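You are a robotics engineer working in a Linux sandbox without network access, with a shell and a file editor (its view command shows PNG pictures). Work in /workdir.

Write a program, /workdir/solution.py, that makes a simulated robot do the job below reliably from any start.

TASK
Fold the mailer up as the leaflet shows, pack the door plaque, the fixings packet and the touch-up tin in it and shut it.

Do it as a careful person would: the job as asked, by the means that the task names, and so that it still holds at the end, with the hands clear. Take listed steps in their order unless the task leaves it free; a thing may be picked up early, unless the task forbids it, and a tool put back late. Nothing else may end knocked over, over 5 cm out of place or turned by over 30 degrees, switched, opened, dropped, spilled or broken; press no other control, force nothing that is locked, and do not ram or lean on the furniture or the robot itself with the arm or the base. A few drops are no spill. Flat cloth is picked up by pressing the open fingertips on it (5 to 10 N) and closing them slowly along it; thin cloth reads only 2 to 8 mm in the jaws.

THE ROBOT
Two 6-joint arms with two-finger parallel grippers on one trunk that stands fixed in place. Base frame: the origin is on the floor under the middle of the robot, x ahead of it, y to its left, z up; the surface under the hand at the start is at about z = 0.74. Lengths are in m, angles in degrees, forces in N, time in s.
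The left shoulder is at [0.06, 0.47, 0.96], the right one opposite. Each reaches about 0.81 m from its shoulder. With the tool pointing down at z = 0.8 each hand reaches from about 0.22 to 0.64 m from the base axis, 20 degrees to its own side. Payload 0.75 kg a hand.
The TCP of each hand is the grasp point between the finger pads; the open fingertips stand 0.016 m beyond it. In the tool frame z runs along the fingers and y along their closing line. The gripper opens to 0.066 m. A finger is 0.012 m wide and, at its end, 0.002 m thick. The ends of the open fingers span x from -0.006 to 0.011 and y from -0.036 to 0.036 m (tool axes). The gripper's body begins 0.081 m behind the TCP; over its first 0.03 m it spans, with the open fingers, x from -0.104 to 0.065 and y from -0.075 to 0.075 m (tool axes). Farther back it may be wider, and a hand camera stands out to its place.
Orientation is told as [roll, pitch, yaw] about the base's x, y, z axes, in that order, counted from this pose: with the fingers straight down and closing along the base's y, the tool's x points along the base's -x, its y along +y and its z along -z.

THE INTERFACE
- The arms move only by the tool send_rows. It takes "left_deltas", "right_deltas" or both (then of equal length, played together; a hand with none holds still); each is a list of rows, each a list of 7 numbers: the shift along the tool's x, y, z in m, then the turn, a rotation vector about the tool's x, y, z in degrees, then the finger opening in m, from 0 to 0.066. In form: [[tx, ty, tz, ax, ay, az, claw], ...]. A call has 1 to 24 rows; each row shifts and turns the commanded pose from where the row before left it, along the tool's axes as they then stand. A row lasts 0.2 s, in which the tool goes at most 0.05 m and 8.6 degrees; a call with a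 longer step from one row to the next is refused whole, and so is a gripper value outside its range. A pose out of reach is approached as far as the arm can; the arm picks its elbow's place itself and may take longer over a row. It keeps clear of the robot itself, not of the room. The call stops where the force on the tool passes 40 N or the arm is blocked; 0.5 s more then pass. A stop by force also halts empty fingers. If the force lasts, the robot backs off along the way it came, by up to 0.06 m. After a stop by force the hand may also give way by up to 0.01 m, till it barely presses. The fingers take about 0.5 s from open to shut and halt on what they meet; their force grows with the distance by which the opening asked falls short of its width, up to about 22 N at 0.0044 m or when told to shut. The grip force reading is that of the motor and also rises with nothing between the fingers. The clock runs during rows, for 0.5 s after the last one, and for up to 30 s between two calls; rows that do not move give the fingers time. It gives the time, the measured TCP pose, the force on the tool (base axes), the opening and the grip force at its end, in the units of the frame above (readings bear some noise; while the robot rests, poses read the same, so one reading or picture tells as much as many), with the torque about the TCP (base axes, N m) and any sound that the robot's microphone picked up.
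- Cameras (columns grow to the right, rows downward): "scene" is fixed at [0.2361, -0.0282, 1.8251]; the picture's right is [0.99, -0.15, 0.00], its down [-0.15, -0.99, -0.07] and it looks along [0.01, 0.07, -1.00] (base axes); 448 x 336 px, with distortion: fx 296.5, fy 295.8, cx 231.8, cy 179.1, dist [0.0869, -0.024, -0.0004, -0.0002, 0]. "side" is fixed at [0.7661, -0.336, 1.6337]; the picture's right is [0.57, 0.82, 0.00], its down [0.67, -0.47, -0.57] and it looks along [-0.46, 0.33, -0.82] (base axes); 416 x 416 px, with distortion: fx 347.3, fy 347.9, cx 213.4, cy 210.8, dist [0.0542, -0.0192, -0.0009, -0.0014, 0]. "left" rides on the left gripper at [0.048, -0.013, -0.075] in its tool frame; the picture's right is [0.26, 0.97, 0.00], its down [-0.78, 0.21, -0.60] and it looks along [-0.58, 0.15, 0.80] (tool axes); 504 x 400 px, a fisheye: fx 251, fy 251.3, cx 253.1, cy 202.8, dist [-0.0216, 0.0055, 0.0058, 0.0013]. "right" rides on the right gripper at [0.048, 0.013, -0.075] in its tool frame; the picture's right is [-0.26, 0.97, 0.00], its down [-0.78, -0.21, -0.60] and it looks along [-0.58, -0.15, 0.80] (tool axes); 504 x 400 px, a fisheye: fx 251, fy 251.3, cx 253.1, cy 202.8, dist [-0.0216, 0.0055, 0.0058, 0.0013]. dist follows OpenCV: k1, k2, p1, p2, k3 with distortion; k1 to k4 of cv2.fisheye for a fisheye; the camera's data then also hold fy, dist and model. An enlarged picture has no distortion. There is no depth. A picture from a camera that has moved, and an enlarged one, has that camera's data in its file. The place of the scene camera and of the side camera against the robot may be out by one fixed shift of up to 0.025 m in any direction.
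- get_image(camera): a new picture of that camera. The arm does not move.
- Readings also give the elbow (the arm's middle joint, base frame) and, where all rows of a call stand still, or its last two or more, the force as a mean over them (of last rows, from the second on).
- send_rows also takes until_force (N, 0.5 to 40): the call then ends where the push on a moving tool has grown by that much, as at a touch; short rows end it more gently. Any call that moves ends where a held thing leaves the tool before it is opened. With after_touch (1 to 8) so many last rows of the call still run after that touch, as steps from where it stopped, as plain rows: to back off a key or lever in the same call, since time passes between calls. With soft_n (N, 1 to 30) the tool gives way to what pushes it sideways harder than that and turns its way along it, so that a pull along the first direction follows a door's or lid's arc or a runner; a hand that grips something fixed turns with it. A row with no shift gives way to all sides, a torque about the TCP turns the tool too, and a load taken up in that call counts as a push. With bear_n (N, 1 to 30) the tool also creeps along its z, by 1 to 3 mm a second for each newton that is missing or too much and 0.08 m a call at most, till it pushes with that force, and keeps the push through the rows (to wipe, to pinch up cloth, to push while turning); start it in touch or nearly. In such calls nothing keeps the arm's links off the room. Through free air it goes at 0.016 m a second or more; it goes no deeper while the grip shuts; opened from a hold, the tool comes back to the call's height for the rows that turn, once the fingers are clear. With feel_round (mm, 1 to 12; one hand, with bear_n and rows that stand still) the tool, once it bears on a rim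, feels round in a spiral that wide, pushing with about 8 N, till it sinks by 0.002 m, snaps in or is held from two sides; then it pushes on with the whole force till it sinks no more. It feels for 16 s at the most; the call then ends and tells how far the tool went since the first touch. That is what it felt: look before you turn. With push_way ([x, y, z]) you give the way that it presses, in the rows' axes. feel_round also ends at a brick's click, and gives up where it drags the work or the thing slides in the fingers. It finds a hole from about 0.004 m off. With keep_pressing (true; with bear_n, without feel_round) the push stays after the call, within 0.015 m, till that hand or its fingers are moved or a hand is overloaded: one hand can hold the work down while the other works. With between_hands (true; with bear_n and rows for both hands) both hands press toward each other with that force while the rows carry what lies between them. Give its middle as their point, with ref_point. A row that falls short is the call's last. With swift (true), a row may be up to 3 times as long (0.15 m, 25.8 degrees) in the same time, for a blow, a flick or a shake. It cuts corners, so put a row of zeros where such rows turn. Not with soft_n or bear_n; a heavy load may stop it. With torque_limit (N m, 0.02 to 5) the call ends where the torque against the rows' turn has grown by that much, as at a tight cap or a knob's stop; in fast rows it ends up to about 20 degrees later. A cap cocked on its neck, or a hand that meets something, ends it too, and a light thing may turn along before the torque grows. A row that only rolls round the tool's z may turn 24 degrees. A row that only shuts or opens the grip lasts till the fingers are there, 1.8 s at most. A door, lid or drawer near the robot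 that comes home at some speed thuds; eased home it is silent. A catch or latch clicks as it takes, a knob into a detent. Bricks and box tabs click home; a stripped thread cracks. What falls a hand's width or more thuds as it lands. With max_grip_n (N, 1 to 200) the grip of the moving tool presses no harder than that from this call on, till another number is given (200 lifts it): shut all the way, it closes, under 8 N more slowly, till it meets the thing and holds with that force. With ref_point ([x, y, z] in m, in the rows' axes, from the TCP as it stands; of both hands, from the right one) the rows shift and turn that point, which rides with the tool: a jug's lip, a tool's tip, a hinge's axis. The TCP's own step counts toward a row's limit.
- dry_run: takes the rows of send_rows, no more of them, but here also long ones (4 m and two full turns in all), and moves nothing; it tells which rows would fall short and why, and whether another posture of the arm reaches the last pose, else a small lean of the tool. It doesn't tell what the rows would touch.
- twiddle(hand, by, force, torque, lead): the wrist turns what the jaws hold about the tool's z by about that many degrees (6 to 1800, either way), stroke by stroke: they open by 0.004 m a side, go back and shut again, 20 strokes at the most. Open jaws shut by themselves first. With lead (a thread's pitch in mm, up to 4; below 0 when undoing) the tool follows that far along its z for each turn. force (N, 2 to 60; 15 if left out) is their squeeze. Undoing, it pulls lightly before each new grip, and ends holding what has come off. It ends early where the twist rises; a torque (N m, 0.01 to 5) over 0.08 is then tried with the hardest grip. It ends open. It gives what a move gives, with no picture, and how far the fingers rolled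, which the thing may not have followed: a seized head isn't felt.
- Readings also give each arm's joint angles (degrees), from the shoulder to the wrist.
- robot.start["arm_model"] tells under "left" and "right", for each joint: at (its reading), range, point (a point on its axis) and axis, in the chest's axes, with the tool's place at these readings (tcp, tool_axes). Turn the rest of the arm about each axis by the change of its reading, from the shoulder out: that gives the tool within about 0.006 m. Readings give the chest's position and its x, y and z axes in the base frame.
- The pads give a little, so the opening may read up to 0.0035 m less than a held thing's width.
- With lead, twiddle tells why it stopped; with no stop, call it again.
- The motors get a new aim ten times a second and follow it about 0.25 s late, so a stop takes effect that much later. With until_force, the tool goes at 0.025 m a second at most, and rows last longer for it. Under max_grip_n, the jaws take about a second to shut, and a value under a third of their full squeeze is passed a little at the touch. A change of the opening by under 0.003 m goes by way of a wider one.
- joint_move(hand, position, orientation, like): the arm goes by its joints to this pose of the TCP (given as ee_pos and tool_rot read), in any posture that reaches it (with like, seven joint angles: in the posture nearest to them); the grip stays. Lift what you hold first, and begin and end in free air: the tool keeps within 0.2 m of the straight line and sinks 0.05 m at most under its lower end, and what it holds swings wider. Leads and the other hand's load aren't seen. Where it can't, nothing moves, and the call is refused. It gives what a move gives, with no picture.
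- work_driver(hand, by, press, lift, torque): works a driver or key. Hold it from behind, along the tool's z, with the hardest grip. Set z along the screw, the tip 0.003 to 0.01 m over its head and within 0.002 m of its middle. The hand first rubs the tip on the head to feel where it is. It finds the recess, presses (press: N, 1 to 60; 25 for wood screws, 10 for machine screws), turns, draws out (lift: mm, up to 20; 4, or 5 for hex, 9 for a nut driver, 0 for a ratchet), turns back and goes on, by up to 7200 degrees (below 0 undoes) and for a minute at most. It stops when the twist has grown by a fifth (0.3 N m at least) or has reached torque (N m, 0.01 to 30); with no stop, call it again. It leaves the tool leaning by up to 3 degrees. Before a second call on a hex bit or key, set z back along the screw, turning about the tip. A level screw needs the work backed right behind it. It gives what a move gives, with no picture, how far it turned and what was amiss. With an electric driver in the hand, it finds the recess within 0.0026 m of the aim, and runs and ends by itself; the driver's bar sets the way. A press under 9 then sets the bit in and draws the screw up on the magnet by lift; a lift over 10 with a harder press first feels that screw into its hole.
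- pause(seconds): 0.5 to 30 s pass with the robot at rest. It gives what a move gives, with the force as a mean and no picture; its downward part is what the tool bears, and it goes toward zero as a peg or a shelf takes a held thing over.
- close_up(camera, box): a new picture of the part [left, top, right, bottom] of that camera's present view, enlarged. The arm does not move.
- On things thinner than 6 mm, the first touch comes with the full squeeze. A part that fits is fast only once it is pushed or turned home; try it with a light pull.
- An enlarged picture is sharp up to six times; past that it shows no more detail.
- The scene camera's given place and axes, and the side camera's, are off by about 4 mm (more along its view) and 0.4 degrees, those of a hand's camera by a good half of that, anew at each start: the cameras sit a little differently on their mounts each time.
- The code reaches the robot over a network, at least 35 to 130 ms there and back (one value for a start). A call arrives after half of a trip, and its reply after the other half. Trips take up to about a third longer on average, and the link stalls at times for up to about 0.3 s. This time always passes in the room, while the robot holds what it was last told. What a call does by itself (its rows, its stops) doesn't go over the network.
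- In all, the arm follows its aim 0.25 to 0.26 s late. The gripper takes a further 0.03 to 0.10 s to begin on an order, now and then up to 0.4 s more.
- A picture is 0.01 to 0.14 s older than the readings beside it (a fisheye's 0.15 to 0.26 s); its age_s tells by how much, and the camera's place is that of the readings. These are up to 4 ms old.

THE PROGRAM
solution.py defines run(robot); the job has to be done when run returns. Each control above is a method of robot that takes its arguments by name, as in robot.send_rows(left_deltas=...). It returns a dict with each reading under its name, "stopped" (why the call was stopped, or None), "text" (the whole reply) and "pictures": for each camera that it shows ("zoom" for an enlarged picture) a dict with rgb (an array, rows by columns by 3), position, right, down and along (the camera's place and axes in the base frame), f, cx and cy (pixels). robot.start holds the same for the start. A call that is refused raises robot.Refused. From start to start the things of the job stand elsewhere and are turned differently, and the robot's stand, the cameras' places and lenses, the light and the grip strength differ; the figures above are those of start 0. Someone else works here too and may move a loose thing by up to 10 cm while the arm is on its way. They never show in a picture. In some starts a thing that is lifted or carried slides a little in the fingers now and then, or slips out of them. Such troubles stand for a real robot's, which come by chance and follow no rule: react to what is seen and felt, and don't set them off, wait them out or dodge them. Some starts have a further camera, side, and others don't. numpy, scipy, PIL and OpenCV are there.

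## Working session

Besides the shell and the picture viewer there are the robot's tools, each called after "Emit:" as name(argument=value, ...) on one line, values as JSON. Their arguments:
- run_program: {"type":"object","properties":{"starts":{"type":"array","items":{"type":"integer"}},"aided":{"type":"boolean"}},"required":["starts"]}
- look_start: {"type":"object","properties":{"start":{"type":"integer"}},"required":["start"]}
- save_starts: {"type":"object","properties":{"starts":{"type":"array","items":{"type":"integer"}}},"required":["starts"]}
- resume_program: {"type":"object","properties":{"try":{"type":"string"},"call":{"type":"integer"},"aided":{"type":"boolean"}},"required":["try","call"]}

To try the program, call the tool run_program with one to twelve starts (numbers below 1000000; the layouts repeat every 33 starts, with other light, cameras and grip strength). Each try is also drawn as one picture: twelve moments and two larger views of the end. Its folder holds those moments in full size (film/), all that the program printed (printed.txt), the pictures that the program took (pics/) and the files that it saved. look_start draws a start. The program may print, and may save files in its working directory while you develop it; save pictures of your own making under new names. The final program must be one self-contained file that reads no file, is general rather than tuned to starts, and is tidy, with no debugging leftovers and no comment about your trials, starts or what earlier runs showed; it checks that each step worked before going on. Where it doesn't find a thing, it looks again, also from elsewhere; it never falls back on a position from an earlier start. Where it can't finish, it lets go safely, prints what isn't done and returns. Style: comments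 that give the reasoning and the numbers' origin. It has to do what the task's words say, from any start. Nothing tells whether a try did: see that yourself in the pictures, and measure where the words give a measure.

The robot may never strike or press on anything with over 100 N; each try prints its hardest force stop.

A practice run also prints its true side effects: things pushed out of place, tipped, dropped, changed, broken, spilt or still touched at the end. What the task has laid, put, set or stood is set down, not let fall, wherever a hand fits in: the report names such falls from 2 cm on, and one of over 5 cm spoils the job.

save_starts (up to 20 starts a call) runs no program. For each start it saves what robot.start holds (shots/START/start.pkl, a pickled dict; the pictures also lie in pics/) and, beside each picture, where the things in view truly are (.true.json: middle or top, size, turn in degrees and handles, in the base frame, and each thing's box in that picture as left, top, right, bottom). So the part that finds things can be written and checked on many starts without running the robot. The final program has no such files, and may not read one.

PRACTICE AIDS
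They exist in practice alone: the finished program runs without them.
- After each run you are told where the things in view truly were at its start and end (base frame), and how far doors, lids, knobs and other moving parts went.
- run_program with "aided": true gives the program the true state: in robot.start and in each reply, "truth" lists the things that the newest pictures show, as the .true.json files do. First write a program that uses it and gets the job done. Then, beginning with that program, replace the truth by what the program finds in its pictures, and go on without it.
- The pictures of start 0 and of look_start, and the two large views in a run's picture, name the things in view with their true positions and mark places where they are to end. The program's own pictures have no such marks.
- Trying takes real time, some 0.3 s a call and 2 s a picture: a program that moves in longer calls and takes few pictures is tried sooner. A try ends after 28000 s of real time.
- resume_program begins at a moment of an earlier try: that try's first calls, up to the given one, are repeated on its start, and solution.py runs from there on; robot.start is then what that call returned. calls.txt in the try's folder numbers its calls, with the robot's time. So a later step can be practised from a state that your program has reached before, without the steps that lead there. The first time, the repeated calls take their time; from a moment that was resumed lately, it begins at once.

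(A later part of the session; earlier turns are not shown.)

```bash
cd /workdir; cat stages.py
```

```text
from har import *
u=unit([.348,.937,0]); E=np.array([112,205.9,0])
def place(s): goto(s,Box(.30,-.025,np.radians(-110)))
def P(s,th,d,l=15,N=0,up=0,z=None,t=-1):
    Q=RX(th); p=Q@(E+u*d-[0,54,-t])+[0,54,1.5]
    if z is not None: p[2]=z
    return s.box.pose(p,tilt(l,69.6),-u,.04,-1,-N*Q@u+up*Q[:,2])
def H1(s,h,F=0): return s.box.pose((54,38,h),tilt(30,215),[-.6,.8,0],F=(0,0,-F))
def hold1(s):
    B=s.B
    B.move(left=[H1(s,60),H1(s,30)],right=[P(s,0,8,5,z=60),P(s,0,8,5,z=30)],free=True); see(s)
    B.move(left=[H1(s,12)],right=[P(s,0,8,5,z=12)],free=True); B.settle('left','right'); B.move(left=[H1(s,6),H1(s,6,14),None],step=.003); st(s,'held',force=True); s.h=H1(s,6,14); fix(s)
K=('back','lid','wingR','earBR','front')
def back1(s):
    B=s.B; p=lambda tag:st(s,tag,K,f=(None,-1)); N,l=12,5
    B.move(right=[P(s,0,5,l,z=4),P(s,0,4,l,z=0),P(s,0,4,l,z=0,up=-3),None,P(s,0,-1,l,z=0,N=N,up=-2),None,P(s,0,-1,l,z=0,N=N,up=-6),None],step=.004); p('dig')
    B.move(right=[P(s,t,-1,l+t/2,N=N,up=1+t/20) for t in(0,3,6,9,12,15,18,21,24,27)]+[None]*5); p('up')
    B.move(right=[P(s,t,-1,l+t/2,N=N*t/27) for t in(22,17,12,8)]+[P(s,7,8,10)]); p('let go')
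def back2(s):
    B=s.B; p=lambda tag:st(s,tag,K,f=(None,-1))
    B.move(right=[P(s,0,10,35,z=8),P(s,0,6,35,z=1),P(s,0,6,35,z=1,up=-3),None,P(s,0,-7,35,z=1,up=-2,N=2),None],step=.006); p('under')
    A=lambda t,most=0:P(s,t,-7,38,t=-3,up=torque(t,most,.4)/.145)
    B.move(right=[A(t) for t in range(4,31,4)]); p(30)
    B.move(right=[A(t) for t in range(34,71,4)]+[None]*10); p(70)
    B.move(right=[A(t,70) for t in range(66,33,-4)]+[P(s,33,25,38,t=-8)]); p('rest')
    B.move(right=[P(s,36,50,34)]); see(s); fix(s)
def out(s): goto(s,Box(.43,-.03,np.radians(-118)))
def FK(s,th,X=76,r=58,t=-1.5,load=0,m=45,g=None,off=None,k=.48,alpha=None):
    al,o,G=[np.interp(th,[15,28,40,50,65,85,100,120,140],v) for v in([26,28,30,31,31,30,29,28,26],[25,20,10,3,-5,-14,-20,-26,-33],[.036]*5+[.042,.046,.044,.033])]
    return notch(s.box,th,X,r,alpha or al,o if off is None else off,G if g is None else g,t,m,.3*(th>60),k,load=load)
def H3(s,h,F=0): return s.box.pose((-25,-91,h),*ori(33,285,90),F=(0,0,-F))
def grip0(s):
    B=s.B; h,X='left',-50; mv=lambda W,**k:B.move(**{h:W},**k); A=lambda *a,**k:G(s,*a,X=X,h=h,**k); th=angs(s)['front']; p=lambda tag:st(s,tag,KF,f=(0,0),force=True); ex(s)
    def O(th,r,g,t=1.5,back=0):
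        q=FR(s,th,r,34,GMU,g=.003,X=X,t=t-3); return (q[0]+q[1]@[0,SG[h]*(g-.003)/2,-back],q[1],g)
    mv([O(th,36,.03,5,.06),O(th,36,.03,5,.04)],free=True); ex(s,'front'); p('before')
    mv([O(th,36,.03,4),None],step=.012); p('round')
    mv([O(th,36,.018),O(th+6,35,.012),O(50,34,.008),O(55,33,.004),A(56,0,lead=0,mu=GMU),None,None]); p('pinched'); print(B.arm[h].opening)
    mv([A(t,d,mu=m) for t,d,m in((63,4,0),(70,6,5),(78,8,12),(86,12,20),(86,16,25))]+[None]); ex(s,'front',front=86); see(s); p('upright'); s.hold=(h,X); fix(s)
def carry(s,to):
    h,X=s.hold; b=s.box; W=[G(s,84,3,X=X,h=h)]; n=int(max(np.linalg.norm(to.o-b.o)/.01,abs(to.yaw-b.yaw)/.05))+1
    for t in np.arange(1,n+1)/n: s.box=Box(*(b.o+(to.o-b.o)*t)[:2],b.yaw+(to.yaw-b.yaw)*t); W.append(G(s,84,2,X=X,h=h))
    s.B.move(**{h:W+[G(s,86,16,X=X,h=h),None]}); see(s); st(s,'carried'); fix(s)
def turn1(s): carry(s,Box(.42,-.03,np.radians(-94)))
GMU=-5
def FR(s,th,r,l,mu=15,g=.066,N=0,up=0,z=None,t=-1.5,X=-25,h='left'):
    Q=rot([np.radians(l),0,0])@rot([0,SG[h]*np.radians(mu),0]); p=arc((X,-54),(0,-1),th,r,t)
    if z is not None: p[2]=z
    a=np.radians(th); return s.box.pose(p,Q@[0,0,-1],Q@[0,-SG[h],0],g,SG[h],np.array([0,N*np.cos(a)+up*np.sin(a),up*np.cos(a)-N*np.sin(a)]))
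KF=('front','back','lid','earFL','earFR','outerL')
def G(s,th,down=8,X=-25,h='left',lead=4,g=None,r=33,mu=None,lift=0):
    mu=25 if mu is None else mu
    p=FR(s,th,r,90-th-lead,mu,g=g or .003,X=X,h=h,t=-(g or .003)*500); d=s.box.R@[0,108-np.sqrt(108**2-lift**2),lift]/1000
    return (p[0]+d,p[1],g or 0,np.array([0,0,-down]))
def EAR(s,h,sy,th,e1,r,e3,g,F=(0,0)):
    """inner finger's tip in the wall's frame (e1 from the ear's hinge)"""
    sx=SG[h]; a=np.radians(th); E1=np.array([sx,0,0.]); E2=np.array([0,sy*np.cos(a),np.sin(a)]); E3=np.array([0,-sy*np.sin(a),np.cos(a)])
    al,o=np.radians([29,-5] if sy>0 else [40,-9]); ax=(E1*np.cos(al)+E2*np.sin(al))*np.cos(o)-E3*np.sin(o); f=sx*sy
    return s.box.pose(np.array([sx*89.9,sy*54,1.5])+e1*E1+r*E2+e3*E3,-ax,f*E3,g,f,F[0]*E1+F[1]*E3)
def ear(s,h,sy,th,end=156):
    B=s.B; n='ear'+'FB'[sy>0]+h[0].upper(); w=('front','back')[sy>0]; fs=[None,None]; fs[h=='right']=SG[h]*sy
    p=lambda tag:st(s,tag,(n,w,'lid','wing'+n[-1]),f=(0,fs[1]) if h=='right' else (fs[0],0)); rho,r=39,30; mv=lambda W,**k:B.move(**{h:W},**k)
    def C(ph,load=1,g=None):
        a=np.radians(ph); f=load*torque(ph,0,.16)/.039*np.interp(ph,[100,130],[1,0]); rho=np.interp(ph,[100,140],[39,28]); e1=rho*np.cos(a)+1.5*np.sin(a); e3=rho*np.sin(a)-1.5*np.cos(a)
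        return EAR(s,h,sy,th,e1,r,e3,g or np.interp(ph,[100,135],[.056,(e3+2)/1000]),F=(-f*np.sin(a),f*np.cos(a)))
    a0=min(angs(s).get(n,0),0); e=rho*np.sin(np.radians(a0))-16; ex(s); mv([EAR(s,h,sy,th,95,70,-10,.04),EAR(s,h,sy,th,70,45,e-2,.04)],free=True); mv([EAR(s,h,sy,th,rho+3,r,e,.04)],free=True); p('behind'); ex(s,n)
    mv([C(a) for a in np.linspace(a0+10,120,13)]); p(120)
    mv([C(a) for a in(130,140,150,end)]+[None]*2); p('shut'); print(B.arm[h].opening)
    B.take(B.robot.pause(seconds=2)); p('held')
    mv([C(a,0) for a in(150,135,120,105,90)]+[EAR(s,h,sy,th,35,r+15,rho,.05),EAR(s,h,sy,th,80,75,20,.05)]); ex(s,**{n:90}); see(s); p('rest')
def earFR(s): fix(s); s.B.travel(right=[s.box.pose((200,0,150),*ori(30,10,90),.04),PARK(s,'right')]); ear(s,'right',-1,85)
def earBR(s): fix(s); ear(s,'right',1,87)
def earFL(s): fix(s); ear(s,'left',-1,85)
def earBL(s): fix(s); ear(s,'left',1,77)
def PARK(s,h): return s.box.pose((SG[h]*175,-40,110),*ori(40,90-SG[h]*95,0),.04)
def chain(o,t,i,c):
    """point on the outside of the inner wall, c from its hinge; direction along it; force that holds the chain so"""
    a=np.radians(np.cumsum([o,t,i])); D=np.stack([np.cos(a),np.sin(a)],1); H=np.array([93.3,1.5]); I=H+65*D[0]+6.9*D[1]; p=I+c*D[2]+1.5*np.array([D[2,1],-D[2,0]])
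    arm=lambda v:[-v[1]/1000,v[0]/1000]
    F=np.linalg.lstsq([arm(p-H),arm(p-I)],[torque(o,0,.29),torque(i,0,.27)],rcond=.15)[0]
    return p,D[2],F
def SW(s,h,tip,lean,g,F=(0,0),Y=-28,fwd=0):
    """leading (inner) finger"""
    sx=SG[h]; Q=rot([0,sx*np.radians(lean),0])@rot([np.radians(fwd),0,0])
    return s.box.pose((sx*tip[0],Y,tip[1]),Q@[0,0,-1],Q@[-1,0,0],g,sx,(sx*F[0],0,F[1]))
HVO=[42,269,89]
def HV(s,h,F=0,Y=-29): return s.box.pose((38,Y,h),*ori(*HVO),F=(0,0,-F))
def lift1(s):
    B=s.B; p=lambda tag:st(s,tag,K,f=(0,1)); r0=angs(s)['back']; A=lambda *a,**k:FK(s,*a,**k); ex(s); top=85
    B.move(left=[H3(s,60),H3(s,30)],right=[A(r0,150,85,40),A(r0,125,80,-6)],free=True); see(s)
    B.move(left=[H3(s,14)],right=[A(r0,112,76,-9)],free=True); B.settle('left','right'); B.move(left=[H3(s,7),H3(s,7,14),None],step=.003); fix(s); p('held')
    B.move(right=[A(r0,76,57,-9),None],step=.008); p('in'); ex(s,'back','earBR','wingR')
    def L(ph,th=None,g=.036,shut=False,**k):
        q=A(ph+28+ph/10 if th is None else th,g=g,**k); a=np.radians(ph); return (q[0]+s.box.R@[0,.108*(np.cos(a)-1),.108*np.sin(a)],q[1],0 if shut else g)
    B.move(right=[L(0,t=-4)]+[L(a) for a in range(5,41,5)]); p(40); ex(s,*s.skip,nose=top,front=top,back=36)
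    B.move(right=[L(a) for a in range(45,top+1,5)]+[None]*8); p(top); ex(s,*s.skip,nose=50,front=50,back=30)
    B.move(right=[L(a) for a in range(top-5,49,-5)]); p(50)
    B.move(right=[L(50,g=g,off=o,X=x) for g,o,x in((.028,-8,74),(.02,-4,72),(.012,-2,72),(.004,-2,72))]+[L(50,g=.003,off=-2,X=72,shut=True),None,None]); p('pinched'); print(B.arm['right'].opening); ex(s,*s.skip,'front','floor')
    B.move(left=[H3(s,7),H3(s,30),s.box.pose((-25,-140,90),*ori(33,285,90))],step=.015); p('off'); ex(s,*s.skip[:3],nose=0,front=44,back=60)
    B.move(right=[L(a,64+a*.37,g=.003,off=-2,X=72,alpha=35,shut=True) for a in range(45,-1,-5)]+[None]); see(s); p('down'); fix(s); ex(s,*s.skip,front=38)
    B.move(left=[HV(s,110),HV(s,60),HV(s,30)],free=True); B.move(left=[HV(s,14)],free=True); B.move(left=[HV(s,7),HV(s,7,16),None],step=.003); see(s); p('held'); fix(s)
def back5(s):
    B=s.B; p=lambda tag:st(s,tag,K,f=(0,1)); A=lambda *a,**k:FK(s,*a,**k); ex(s,'back','earBR','wingR',back=70,lid=0,front=38)
    B.move(right=[A(64,g=.02,off=-2,load=1),A(66,load=1),A(70,load=1)]); p(70); ex(s,*s.skip,back=122,lid=-10)
    B.move(right=[A(t,load=1) for t in np.linspace(75,122,9)]); p(122); ex(s,*s.skip,back=140,lid=-30)
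    B.move(right=[A(t,load=1.15) for t in(127,132,137,141,144,146)]+[None]*2); p(146)
    B.take(B.robot.pause(seconds=20)); see(s); p('held'); ex(s,*s.skip,back=76,lid=0)
    B.move(right=[A(t,m=140,load=1) for t in np.linspace(135,86,9)]+[A(84,t=-16,g=.04)])
    B.move(left=[HV(s,7),HV(s,60),s.box.pose((-30,-130,100),*ori(36,275,90))]); see(s); p('rest'); fix(s)
def unfork(s): s.B.move(right=[FK(s,84,160,105,t=-16,g=.04)]); see(s); st(s,'unforked'); fix(s)



def skeys(h): n=h[0].upper(); return ('outer'+n,'top'+n,'inner'+n,'earF'+n,'earB'+n,'back','front')
def sp(s,h): return lambda tag:st(s,tag,skeys(h),f=(-1,None) if h=='left' else (None,1),force=True)
def SC(s,h,o_,ti,lean,g=0,load=1,c=33,**k):
    Phi=o_+ti; e,d,F=chain(o_,ti/2,ti/2,65); fl=np.radians(90-(lean-26))
    if Phi<np.degrees(fl): tip=e-(65-c)*np.array([np.cos(fl),np.sin(fl)])-[1,0]
    else: tip,d,F=chain(o_,ti/2,ti/2,c)
    return SW(s,h,tip,lean,g,load*F,**k)
def SE(s,h,ti,c,lean,Y=-20,fwd=12):
    tip,d,F=chain(90,ti/2,ti/2,c); return SW(s,h,tip,lean,(95.3-tip[0])/np.cos(np.radians(lean))/1000,(0,min(F[1],0)),Y=Y,fwd=fwd)
def SP(s,h,g,down=0,z=26,Y=0,fwd=20,lean=0):
    q=SW(s,h,(90.6-max(g,.009)*500,z),lean,max(g,.009),(0,-down),Y=Y,fwd=fwd); return (q[0],q[1],g,q[3])
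def rolled(s,h,q,deg):
    """pose q turned with the box about the bottom edge on side h"""
    o=s.box.p(SG[h]*95,0,0); Q=rot(s.box.R[:,1]*np.radians(SG[h]*deg)); return (o+Q@(q[0]-o),Q@q[1],*q[2:])
def hook(s,h,up,down):
    fix(s); B=s.B; n=h[0].upper(); o=HANDS[h=='left']; p=sp(s,h); ex(s,'front','outer'+n,'top'+n,'inner'+n)
    B.move(**{o:up,h:[SW(s,h,(230,110),40,0),SW(s,h,(245,50),44,0),SW(s,h,(243,8),46,0),None]},free=True); see(s); p('lifted'); shot(s,(SG[h]*120,0,30),80)
    B.move(**{h:[SW(s,h,(220,5),46,0),None]},step=.008); p('under')
    B.move(**{o:down,h:[SW(s,h,(218,7),46,0),SC(s,h,14,8,46),None,None]}); see(s); p('lowered'); fix(s)
def hookR(s):
    fix(s); A=lambda *a,**k:G(s,*a,X=-50,**k)
    hook(s,'right',[A(84,3),A(64,0,lift=12),A(54,0,lift=44),None],[A(64,0,lift=14),A(80,3),A(86,16),None])
def hookL(s):
    fix(s); A=lambda deg,d:rolled(s,'right',SP(s,'right',0,d),deg)
    hook(s,'left',[A(0,4),A(8,2),A(14,2),None],[A(7,2),A(0,4),A(0,14),None])
def roll(s,h):
    B=s.B; p=sp(s,h); C=lambda *a,**k:SC(s,h,*a,**k); E=lambda *a,**k:SE(s,h,*a,**k); P=lambda *a,**k:SP(s,h,*a,**k); n=h[0].upper()
    mv=lambda W,**k:B.move(**{h:W},**k)
    mv([C(22,10,46),C(30,14,46),C(38,18,46),C(46,24,46),C(54,30,46,.01),C(62,38,46,.025),C(69,46,45,.04,Y=-26),C(75,55,42,.05,fwd=4,Y=-24)]); p('130')
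    mv([C(81,65,38,.052,fwd=8,Y=-22),C(86,76,32,.052,fwd=10,Y=-20),C(90,90,28,.05,fwd=12,Y=-20),E(105,35,22),E(120,37,16),E(135,39,10),None]); p('225')
    mv([E(147,39,6),E(158,38,3),E(168,36,0),P(.014,z=34,Y=-15,fwd=14),None]); see(s); p('258'); fix(s); ex(s,'outer'+n,'top'+n,'inner'+n,'earF'+n,'earB'+n,**{'outer'+n:90,'top'+n:70,'inner'+n:110})
def palm(s,h):
    B=s.B; p=sp(s,h); P=lambda *a,**k:SP(s,h,*a,**k); mv=lambda W,**k:B.move(**{h:W},**k); f=43
    mv([P(.014,z=40,Y=36,fwd=28),P(.014,z=40,Y=38,fwd=f),P(.011,z=26,Y=38,fwd=f),None]); p('ready')
    for z,d in((16,6),(16,14),(16,18),(16,22),(16,25),(16,28)):
        ok=mv([P(.0105,d,z=z,Y=39,fwd=f),None,None]); p((z,d))
        if not ok or 'click' in B.reply['text']: break
def rollR(s): roll(s,'right')
def rollL(s): roll(s,'left')
def palmR(s): palm(s,'right')
def palmL(s): palm(s,'left')
def holdR(s):
    B=s.B; P=lambda *a,**k:SP(s,'right',*a,**k); A=lambda *a,**k:G(s,*a,X=-50,**k); see(s); fix(s)
    B.move(right=[P(.02,z=30,Y=36,fwd=43),P(.02,z=30,Y=20,fwd=30),P(.02),None,P(0),None,None,P(0,14)]); ex(s,*s.skip,'front',front=88,back=83)
    B.move(left=[A(88,4),A(88,0,lead=0,g=.03),None,A(88,0,lead=0,g=.03,r=85),PARK(s,'left')]); see(s); st(s,'let go'); fix(s)
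def earFL(s): fix(s); ear(s,'left',-1,85)
def earBL(s): fix(s); ear(s,'left',1,85)

# ---- new plan
OUT=[.37,-.01,-100]
def out(s): goto(s,Box(OUT[0],OUT[1],np.radians(OUT[2])))
H3O=[29,186,35]; WORK=[.395,.01,-97]; FPX=[25]
def H3(s,h,F=0): return s.box.pose((-25,-91,h),*ori(*H3O),F=(0,0,-F))
def BH(s,th,down=0,ph=0,g=0,t=None,up=0):
    q=notch(s.box,th,75,56,35,-2,max(g,.003),-1.5 if t is None else t); a=np.radians(ph)
    return (q[0]+s.box.R@[0,.108*(np.cos(a)-1),.108*np.sin(a)+up/1000],q[1],g,np.array([0,0,-down]))
def fork(s):
    B=s.B; p=lambda tag:st(s,tag,K,f=(0,1),force=True); r0=angs(s)['back']; A=lambda *a,**k:FK(s,*a,**k); ex(s,back=r0,lid=9)
    B.travel(right=[s.box.pose((190,140,130),tilt(20,30),[-1,0,0],.036),A(r0,165,95,30)]); B.move(right=[A(r0,125,80,-6),A(r0,112,76,-9)],free=True); B.settle('right')
    B.move(right=[A(r0,76,57,-9),None],step=.008); p('in'); ex(s,'back','earBR','wingR','lid',back=62)
    B.move(right=[A(t,76-u,57-u,t=-1.5,load=1,alpha=27+8*u,off=np.interp(t,[21,28,40,50,62],[23,20,10,3,-2])) for u in np.linspace(.1,1,10) for t in [r0+(62-r0)*u]]); p('raised')
    f=BH(s,62)[1][:,1]*-torque(62,0,.48)/.056
    B.move(right=[(*BH(s,62,g=g)[:3],f) for g in(.03,.024,.018,.012,.006,0)]+[None,None,BH(s,58)]); see(s); p('pinched'); print(B.arm['right'].opening); fix(s)
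def shift(s,to,th=58):
    b=s.box; W=[]; n=int(max(np.linalg.norm(to.o-b.o)/.012,abs(to.yaw-b.yaw)/.05))+1
    for t in np.arange(n+1)/n: s.box=Box(*(b.o+(to.o-b.o)*t)[:2],b.yaw+(to.yaw-b.yaw)*t); W.append(BH(s,th,up=3))
    return W+[BH(s,th+3,3)]
def carry2(s):
    B=s.B; p=lambda tag:st(s,tag,K,f=(0,1),force=True); ex(s,*s.skip,back=55)
    B.move(left=[H1(s,6),H1(s,50),s.box.pose((-30,0,90),*ori(*H3O))]); p('off')
    B.move(right=shift(s,Box(WORK[0],WORK[1],np.radians(WORK[2])))+[None]); see(s); p('carried'); fix(s)
def lift2(s):
    B=s.B; p=lambda tag:st(s,tag,K,f=(0,1),force=True); top=60
    B.move(left=[H3(s,60),H3(s,30),H3(s,14)],free=True); B.move(left=[H3(s,7),H3(s,7,14),None],step=.003); p('held'); ex(s,*s.skip,nose=top,front=top,back=36)
    def L(ph):
        q=BH(s,np.interp(ph,[0,25,top],[61,66,top+36]),ph=ph); a=np.radians(ph); return (*q[:3],s.box.R@[0,-np.sin(a),np.cos(a)]*torque(ph,0,.48)/.13)
    B.move(right=[L(a) for a in range(4,top+1,4)]+[None]*8); see(s); p(top); ex(s,*s.skip,'front','floor')
    B.move(left=[H3(s,7),H3(s,30),s.box.pose((-70,-100,100),*ori(*H3O))],right=[BH(s,top+30,ph=top-6)],step=.015); p('off'); ex(s,*s.skip[:4],nose=0,front=30,back=62)
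< truncated lines 192-411 >
...pper(); p=lambda tag:st(s,tag,KW,force=True); mv=lambda W,**k:B.move(**{h:W},**k); l0,b=angs(s)['lid'],angs(s)['back']; r=60; A=lambda *a,d=0,**k:WG(s,h,b,l0+d,*a,**k)
    def C(ph,load=1,d=None,down=0):
        a=np.radians(ph); f=load*torque(ph,0,.26)/.042*np.interp(ph,[100,130],[1,0]); rho=np.interp(ph,[100,140],[42,30]); e1=rho*np.cos(a)+1.5*np.sin(a); e3=rho*np.sin(a)-1.5*np.cos(a)
        q=A(e1,r,e3,np.interp(ph,[100,135],[.058,(e3+2)/1000]),F=(-f*np.sin(a),f*np.cos(a)*.5),d=np.interp(ph,[0,40,100],[2,8,3]) if d is None else d); return (*q[:3],q[3]-[0,0,down])
    B.travel(**{h:[s.box.pose((SG[h]*200,20,150),*ori(55,90-SG[h]*85,0),.04),A(100,r+10,-18,.04)]}); mv([A(45,r,-18,.04)],free=True); p('behind'); ex(s,n,'lid')
    mv([C(a) for a in np.linspace(10,120,13)]); p(120)
    mv([C(a) for a in(130,140,150,end)]+[None]*2); p('shut'); d=3
    if h=='left':
        P=lambda *a,**k:SP(s,'right',*a,**k); B.move(right=[P(0,0),P(.025),None,P(.025,z=100,Y=-45),s.box.pose((150,-60,170),*ori(25,300,90),.03)]); p('free')
        mv([C(end,d=l-l0,down=4) for l in np.linspace(l0+3,55,12)]+[None]*6); see(s); p('forward'); d=30-l0
        mv([C(end,d=l-l0,down=2) for l in(48,41,35,30)]); ex(s,*s.skip,lid=30)
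    else: B.take(B.robot.pause(seconds=2))
    mv([C(a,0,d) for a in(150,135,120,105,90)]+[A(35,r+10,42,.05,d=d),A(90,r+15,25,.05,d=d)]); ex(s,**{n:90,'lid':l0+d}); see(s); p('rest'); fix(s)
CMU=[20]
def CG(s,lam,tau,pitch,off=0,a=40,b=83,load=0,g=.054):
    """near finger on the tuck"""
    O,E2,E3=LID(b,lam); _,T2,T3=LID(b,lam+tau); Q=RX(pitch)@rot([0,np.radians(CMU[0]),0])
    return s.box.pose(O+104.7*E2+a*T2-(2+off)*T3,-Q[:,2],CMU[1]*Q[:,1],g,-CMU[1],load*T3*torque(tau,100,.42)/a*1000)
def CL(s,lam,pitch,g,F=0,b=83,off=0):
    O,E2,E3=LID(b,lam); Q=RX(pitch)@rot([0,np.radians(CMU[0]),0])
    return s.box.pose(O+66*E2-(2+off)*E3,-Q[:,2],CMU[1]*Q[:,1],g,CMU[1],F*E3)
CMU=[20,1]; BSO=[58,165,0]
def BS(s,off=0,b=83,z=48,F=0,X=-5): return s.box.pose((X,54+z/np.tan(np.radians(b))+3+off,z),*ori(*BSO),0,0,(0,-F,0))
def tuck2(s):
    B=s.B; fix(s); p=lambda tag:st(s,tag,KW+('front',),f=(0,-CMU[1]),force=True); l0,b,t0=[angs(s)[k] for k in('lid','back','tuck')]; A=lambda *a,**k:CG(s,*a,b=b,**k); L=lambda *a,**k:CL(s,*a,b=b,**k)
    B.travel(left=[s.box.pose((-170,90,130),*ori(*BSO)),BS(s,22,z=70,X=-40)],right=[None or s.box.pose((110,-60,230),*ori(25,330,90),.054),A(l0,t0,5,30)]); ex(s,'tuck','back'); B.move(right=[None,A(l0,t0,5,6)],left=[BS(s,15),BS(s,1)],free=True); p('ready'); ex(s,*s.skip,'lid')
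    T=[(l0,t0,5,.2,0),((l0+45)/2,t0+5,5,.3,0),(45,t0+10,5,.5,0),(50,t0+22,7,1,0),(54,80,10,1,1),(56,90,12,1,3),(58,100,14,1,5),(60,107,16,1,6)]
    B.move(right=[A(l,t,w,load=u) for l,t,w,u,f in T]+[None],left=[BS(s,F=f) for l,t,w,u,f in T]+[None]); see(s); p('bent'); shot(s,(0,0,70),110); ex(s,*s.skip,lid=70)
    B.move(right=[A(l,107,l-44,load=1) for l in(63,66,69,72,75)]+[None]); see(s); p('entered'); shot(s,(0,0,70),110)
    B.move(right=[L(77,25,.062,5),L(82,15,.066,7),L(88,8,.066,9),L(94,2,.066,11),L(99,0,.066,13),None,None],left=[BS(s,F=3),BS(s,F=1),BS(s,2),BS(s,10)]); see(s); p('pressed'); ex(s,*s.skip,lid=95,tuck=90)
    B.take(B.robot.pause(seconds=3)); B.move(right=[L(97,0,.066),L(97,0,.066,off=20),L(97,0,.066,off=80)],left=[BS(s,22,z=70,X=-40),s.box.pose((-170,90,130),*ori(*BSO))]); see(s); p('free')
    B.take(B.robot.pause(seconds=20)); see(s); p('later'); shot(s,(0,0,50),80)
W3=[.355,0,-68]; CMU=[20,-1]; BSO=[55,138,250]
def slideR(s): slide(s,'right',Box(W3[0],W3[1],np.radians(W3[2])))
def BS(s,off=0,b=83,z=52,F=0,X=-5): return s.box.pose((X,54+z/np.tan(np.radians(b))+4+off,z),*ori(*BSO),0,0,(0,-F,0))
W3=[.345,0,-120]; CMU=[-15,-1]; BSO=[55,42,110]; WGA=[25,-5]
def wing(s,h,end=156):
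    B=s.B; fix(s); n='wing'+h[0].upper(); p=lambda tag:st(s,tag,KW,force=True); mv=lambda W,**k:B.move(**{h:W},**k); l0,b=angs(s)['lid'],angs(s)['back']; r=60; A=lambda *a,d=0,**k:WG(s,h,b,l0+d,*a,**k)
    def C(ph,load=1,d=None,down=0):
        a=np.radians(ph); f=load*torque(ph,0,.26)/.042*np.interp(ph,[100,130],[1,0]); rho=np.interp(ph,[100,140],[42,30]); e1=rho*np.cos(a)+1.5*np.sin(a); e3=rho*np.sin(a)-1.5*np.cos(a)
        q=A(e1,r,e3,np.interp(ph,[100,135],[.058,(e3+2)/1000]),F=(-f*np.sin(a),f*np.cos(a)*.5),d=np.interp(ph,[0,40,100],[2,8,3]) if d is None else d); return (*q[:3],q[3]-[0,0,down])
    B.travel(**{h:[s.box.pose((SG[h]*200,20,150),*ori(55,90-SG[h]*85,0),.04),A(100,r+10,-18,.04)]}); mv([A(45,r,-18,.04)],free=True); p('behind'); ex(s,n,'lid')
    mv([C(a) for a in np.linspace(10,120,13)]); p(120)
    mv([C(a) for a in(130,140,150,end)]+[None]*2); p('shut'); d=3
    if h=='left':
        P=lambda *a,**k:SP(s,'right',*a,**k); B.move(right=[P(0,0),P(.025),None,P(.025,z=100,Y=-45),s.box.pose((190,-60,170),*ori(25,330,90),.03)]); p('free')
        mv([C(end,d=l-l0,down=3) for l in np.linspace(l0+3,20,7)]); b0=s.box; to=Box(W3[0],W3[1],np.radians(W3[2])); W=[]
        for t in np.arange(1,11)/10: s.box=Box(*(b0.o+(to.o-b0.o)*t)[:2],b0.yaw+(to.yaw-b0.yaw)*t); W.append(C(end,d=20-l0,down=0))
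        mv(W); p('turned')
        mv([C(end,d=l-l0,down=4) for l in np.linspace(25,55,6)]+[None]*6); see(s); p('forward'); d=30-l0
        mv([C(end,d=l-l0,down=2) for l in(48,41,35,30)]); ex(s,*s.skip,lid=30)
    else: B.take(B.robot.pause(seconds=2))
    mv([C(a,0,d) for a in(150,135,120,105,90)]+[A(35,r+10,42,.05,d=d),A(90,r+15,25,.05,d=d)]); ex(s,**{n:90,'lid':l0+d}); see(s); p('rest'); fix(s)
def BS(s,off=0,b=83,z=52,F=0,X=5): return s.box.pose((X,54+z/np.tan(np.radians(b))+4+off,z),*ori(*BSO),0,0,(0,-F,0))
def tuck2(s):
    B=s.B; fix(s); p=lambda tag:st(s,tag,KW+('front',),f=(-CMU[1],0),force=True); l0,b,t0=[angs(s)[k] for k in('lid','back','tuck')]; A=lambda *a,**k:CG(s,*a,b=b,**k); L=lambda *a,**k:CL(s,*a,b=b,**k)
    away=s.box.pose((150,130,130),*ori(*BSO))
    B.travel(right=[away,BS(s,22,z=70,X=40)],left=[s.box.pose((-150,-20,220),*ori(35,200,60),.054),A(l0,t0,5,30)]); ex(s,'tuck','back'); B.move(left=[None,A(l0,t0,5,6)],right=[BS(s,15),BS(s,1)],free=True); p('ready'); ex(s,*s.skip,'lid')
    T=[(l0,t0,5,.2,0),((l0+45)/2,t0+5,5,.3,0),(45,t0+10,5,.5,0),(50,t0+22,7,1,0),(54,80,10,1,1),(56,90,12,1,3),(58,100,14,1,5),(60,107,16,1,6)]
    B.move(left=[A(l,t,w,load=u) for l,t,w,u,f in T]+[None],right=[BS(s,F=f) for l,t,w,u,f in T]+[None]); see(s); p('bent'); shot(s,(0,0,70),110); ex(s,*s.skip,lid=70)
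    B.move(left=[A(l,107,l-44,load=1) for l in(63,66,69,72,75)]+[None]); see(s); p('entered'); shot(s,(0,0,70),110)
    B.move(left=[L(77,25,.062,5),L(82,15,.066,7),L(88,8,.066,9),L(94,2,.066,11),L(99,0,.066,13),None,None],right=[BS(s,F=3),BS(s,F=1),BS(s,2),BS(s,10)]); see(s); p('pressed'); ex(s,*s.skip,lid=95,tuck=90)
    B.take(B.robot.pause(seconds=3)); B.move(left=[L(97,0,.066),L(97,0,.066,off=20),L(97,0,.066,off=80)],right=[BS(s,22,z=70,X=40),away]); see(s); p('free')
    B.take(B.robot.pause(seconds=20)); see(s); p('later'); shot(s,(0,0,50),80)
W3[:]=[.33,0,-120];CMU[:]=[-30,1];BSO[2]=180
ITEM={'door plaque':('left',.055,.066,(0,-1,3.5),90),'fixings packet':('right',.04,.062,(-27,-3,19.5),0),'touch-up tin':('right',.046,.066,(36,0,19.5),0)}
PKL=[12,10]; PKS=[1,1]
def pack(s,name):
    B=s.B; h,w,g,at,_=ITEM[name]; a=B.arm[h]; mv=lambda W,**k:B.move(**{h:W},**k); fix(s); ex(s)
    z,y=(tilt(PKL[0],180),[0,PKS[0],0]) if h=='left' else (tilt(PKL[1],270),[-PKS[1],0,0]) if 'tin' in name else (tilt(20,0),[0,-1,0])
    P=lambda dz,g,dx=0:s.box.pose((at[0]+dx,at[1],at[2]+6+dz),z,y,g); Rp=P(0,0)[1]
    if getattr(s,'dry',0): c,yaw=np.array([.4,-SG[h]*.33,0]),0
    else: t=[truth(B.robot.get_image(camera=c)).get(name) for c in('scene','side')]; t=t[0] or t[1]; c,yaw=np.array(t['centre']),np.radians(t['yaw'])
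    d0=yaw+np.pi/2-np.arctan2(Rp[1,1],Rp[0,1]); C=[]
    for d in ([d0+k*np.pi for k in range(2)] if name!='touch-up tin' else [0]):
        R=rot([0,0,d])@Rp; q=a.posture(np.array([*c[:2],TABLE+.006])-R@TIP,R)
        if q is not None and abs(q[5])<2.9: C.append((abs(q[5])+q[1],R))
    R=min(C,key=lambda x:x[0])[1]; G=lambda dz,g:(np.array([*c[:2],TABLE+.006+dz/1000])-R@TIP,R,g)
    B.travel(**{h:[s.box.pose((SG[h]*200,-40,130),z,y,g),G(80,g)]}); mv([G(25,g)],free=True); B.settle(h); mv([G(0,g),None],step=.01); mv([G(0,0),None,None]); print(name,'opening',a.opening,np.degrees(a.q).round())
    mv([G(30,0)]); print(a.opening,a.force); B.travel(**{h:[P(60 if h=='right' else 80,0,SG[h]*170)]}); mv([P(60 if h=='right' else 80,0)],free=True); B.settle(h); print(a.opening)
    mv([P(8,0),P(0,0),None],step=.012); st(s,'down',()); mv([P(0,w+.007),None,None,P(60 if h=='right' else 75,w+.007),P(80,w+.007,SG[h]*220)],step=.02); see(s); st(s,'packed',('lid',)); fix(s)
    if not getattr(s,'dry',0): t=truth(B.reply).get(name); print(t and (s.box.inv(np.array(t['centre'])).round(),t['yaw']-np.degrees(s.box.yaw)))
def plaque(s): pack(s,'door plaque')
def packet(s): pack(s,'fixings packet')
def tin(s): pack(s,'touch-up tin')
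def wing(s,h,end=156):
    B=s.B; fix(s); n='wing'+h[0].upper(); p=lambda tag:st(s,tag,KW,force=True); mv=lambda W,**k:B.move(**{h:W},**k); l0,b=angs(s)['lid'],angs(s)['back']; r=60; A=lambda *a,d=3,**k:WG(s,h,b,l0+d,*a,**k)
    def C(ph,load=1):
        a=np.radians(ph); f=load*torque(ph,0,.26)/.042*np.interp(ph,[100,130],[1,0]); rho=np.interp(ph,[100,140],[42,30]); e1=rho*np.cos(a)+1.5*np.sin(a); e3=rho*np.sin(a)-1.5*np.cos(a)
        return A(e1,r,e3,np.interp(ph,[100,135],[.058,(e3+2)/1000]),F=(-f*np.sin(a),f*np.cos(a)*.5),d=np.interp(ph,[0,40,100],[2,8,3]))
    B.travel(**{h:[s.box.pose((SG[h]*200,20,150),*ori(55,90-SG[h]*85,0),.04),A(100,r+10,-18,.04,d=0)]}); mv([A(45,r,-18,.04,d=0)],free=True); p('behind'); ex(s,n,'lid')
    mv([C(a) for a in np.linspace(10,120,13)]); p(120)
    mv([C(a) for a in(130,140,150,end)]+[None]*10); p('shut')
    mv([C(a,0) for a in(150,135,120,105,90)]+[A(35,r+10,42,.05),A(90,r+15,25,.05)]); ex(s,**{n:90,'lid':l0+3}); see(s); p('rest'); fix(s)
W3=[.345,0,-55]; CMU=[25,-1]; BSO=[55,138,180]; LPO=[[68,125,180],[40,150,180]]
def LB(s,lam,off=0,F=0,b=83,r=82,X=-5):
    O,E2,E3=LID(b,lam); return s.box.pose(O+r*E2+X*XH-(3+off)*E3,*mix(*LPO,(lam+20)/80),0,0,F*E3)
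def forward(s):
    B=s.B; fix(s); p=lambda tag:st(s,tag,KW,force=True); l0,b=angs(s)['lid'],angs(s)['back']; A=lambda *a,**k:LB(s,*a,b=b,**k); P=lambda *a,**k:SP(s,'right',*a,**k)
    B.travel(left=[A(l0,35,X=-130),A(l0,25)]); ex(s,'lid'); B.move(left=[A(l0,6)],free=True); p('behind'); ex(s,*s.skip,lid=15)
    B.move(left=[A(l,F=1) for l in np.linspace(l0,15,8)]); p(15)
    B.move(right=[P(0,0),P(.025),None,P(.025,z=85,Y=-40),s.box.pose((130,-90,130),*ori(30,300,90),.03)]); p('free'); ex(s,*s.skip,'tuck','wingL','wingR',lid=50)
    B.move(left=[A(l,F=2) for l in np.linspace(20,80,13)]+[None]*6); see(s); p(80)
    B.move(left=[A(l) for l in(70,58,46,34)]+[A(30,15)]); ex(s,lid=33); see(s); p('rest'); fix(s)
def BS(s,off=0,b=83,z=52,F=0,X=-5): return s.box.pose((X,54+z/np.tan(np.radians(b))+4+off,z),*ori(*BSO),0,0,(0,-F,0))
def tuck2(s):
    B=s.B; fix(s); p=lambda tag:st(s,tag,KW+('front',),f=(0,-CMU[1]),force=True); l0,b,t0=[angs(s)[k] for k in('lid','back','tuck')]; A=lambda *a,**k:CG(s,*a,b=b,**k); L=lambda *a,**k:CL(s,*a,b=b,**k)
    away=s.box.pose((-150,130,130),*ori(*BSO))
    B.travel(left=[BS(s,20,z=90)],right=[s.box.pose((100,-90,200),*ori(30,330,90),.054),A(l0,t0,5,25)]); ex(s,'tuck','back'); B.move(right=[None,A(l0,t0,5,6)],left=[BS(s,15),BS(s,1)],free=True); p('ready'); ex(s,*s.skip,'lid')
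    T=[(l0,t0,5,.2,0),((l0+45)/2,t0+5,5,.3,0),(45,t0+10,5,.5,0),(50,t0+22,7,1,0),(54,80,10,1,1),(56,90,12,1,3),(58,100,14,1,5),(60,107,16,1,6)]
    B.move(right=[A(l,t,w,load=u) for l,t,w,u,f in T]+[None],left=[BS(s,F=f) for l,t,w,u,f in T]+[None]); see(s); p('bent'); shot(s,(0,0,70),110); ex(s,*s.skip,lid=70)
    B.move(right=[A(l,107,l-44,load=1) for l in(63,66,69,72,75)]+[None]); see(s); p('entered'); shot(s,(0,0,70),110)
    B.move(right=[L(77,25,.062,5),L(82,15,.066,7),L(88,8,.066,9),L(94,2,.066,11),L(99,0,.066,13),None,None],left=[BS(s,F=3),BS(s,F=1),BS(s,2),BS(s,10)]); see(s); p('pressed'); ex(s,*s.skip,lid=95,tuck=90)
    B.take(B.robot.pause(seconds=3)); B.move(right=[L(97,0,.066),L(97,0,.066,off=20),L(97,0,.066,off=80)],left=[BS(s,22,z=70,X=-40),away]); see(s); p('free')
    B.take(B.robot.pause(seconds=20)); see(s); p('later'); shot(s,(0,0,50),80)
def slideL3(s): slide(s,'left',Box(.345,0,np.radians(-90)))
PKS[:]=[1,-1]
STO=[62,0,180]; LPO=[[82,152,0],[55,160,0]]; CMU=[-22,1]
def ST(s,dz=0,F=0,dx=0,g=.028): return s.box.pose((82+dx,-32,73+dz),*ori(*STO),g,0,(0,0,-F))
def strip(s):
    B=s.B; fix(s); P=lambda *a,**k:SP(s,'right',*a,**k); p=lambda tag:st(s,tag,KW,force=True)
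    B.move(right=[P(0,0),P(.025),None,P(.025,z=95,Y=-45)]); B.travel(right=[s.box.pose((190,0,150),*ori(45,330,135),.028),ST(s,35,dx=20)]); see(s); fix(s)
    B.move(right=[ST(s,8)],free=True); B.settle('right'); B.move(right=[ST(s,0),ST(s,0,19),None],step=.004); see(s); p('pressed'); fix(s)
def LB(s,lam,off=0,F=0,b=83,r=80,X=-60):
    O,E2,E3=LID(b,lam); return s.box.pose(O+r*E2+X*XH-(3+off)*E3,*mix(*LPO,(lam+20)/80),0,0,F*E3)
def forward(s):
    B=s.B; fix(s); p=lambda tag:st(s,tag,KW,force=True); l0,b=angs(s)['lid'],angs(s)['back']; A=lambda *a,**k:LB(s,*a,b=b,**k)
    B.travel(left=[A(l0,25,X=-140)]); ex(s,'lid','wingL','topR','innerR','outerR','earFR'); B.move(left=[A(l0,12)],free=True); p('behind'); ex(s,*s.skip,lid=15)
    B.move(left=[A(l,F=1.5) for l in np.linspace(l0,25,9)]); p(25); ex(s,*s.skip,lid=70)
    B.move(left=[A(l,F=2.5) for l in np.linspace(30,72,8)]+[None]*6); see(s); p(72)
    B.move(left=[A(l) for l in(60,48,36,24)]+[A(22,15),A(22,20,X=-140)]); ex(s,*s.skip,lid=27); see(s); p('rest'); fix(s)
def tuck2(s):
    B=s.B; fix(s); p=lambda tag:st(s,tag,KW+('front',),f=(-CMU[1],0),force=True); l0,b,t0=[angs(s)[k] for k in('lid','back','tuck')]; A=lambda *a,**k:CG(s,*a,b=b,**k); L=lambda *a,**k:CL(s,*a,b=b,**k)
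    B.travel(left=[s.box.pose((-130,0,205),*ori(40,190,70),.054),A(l0,t0,5,22)]); ex(s,'tuck','topR','innerR','outerR','earFR'); B.move(left=[A(l0,t0,5,6)],free=True); p('ready'); ex(s,*s.skip,'lid')
    T=[(l0,t0,5,.2),((l0+45)/2,t0+5,5,.3),(45,t0+10,5,.5),(50,t0+22,7,1),(54,80,10,1),(56,90,12,1),(58,100,14,1),(60,107,16,1)]
    B.move(left=[A(l,t,w,load=u) for l,t,w,u in T]+[None]); see(s); p('bent'); shot(s,(0,0,70),110); ex(s,*s.skip,lid=70)
    B.move(left=[A(l,107,l-44,load=1) for l in(63,66,69,72,75)]+[None]); see(s); p('entered'); shot(s,(0,0,70),110)
    B.move(left=[L(77,25,.062,5),L(80,18,.066,7)]); p('on lid'); B.move(right=[ST(s,0),ST(s,6),ST(s,15,dx=60)])
    B.move(left=[L(88,8,.066,9),L(94,2,.066,11),L(99,0,.066,13),None,None]); see(s); p('pressed'); ex(s,*s.skip,lid=95,tuck=90)
    B.take(B.robot.pause(seconds=3)); B.move(left=[L(97,0,.066),L(97,0,.066,off=20),L(97,0,.066,off=80)]); see(s); p('free')
    B.take(B.robot.pause(seconds=20)); see(s); p('later'); shot(s,(0,0,50),80)
```

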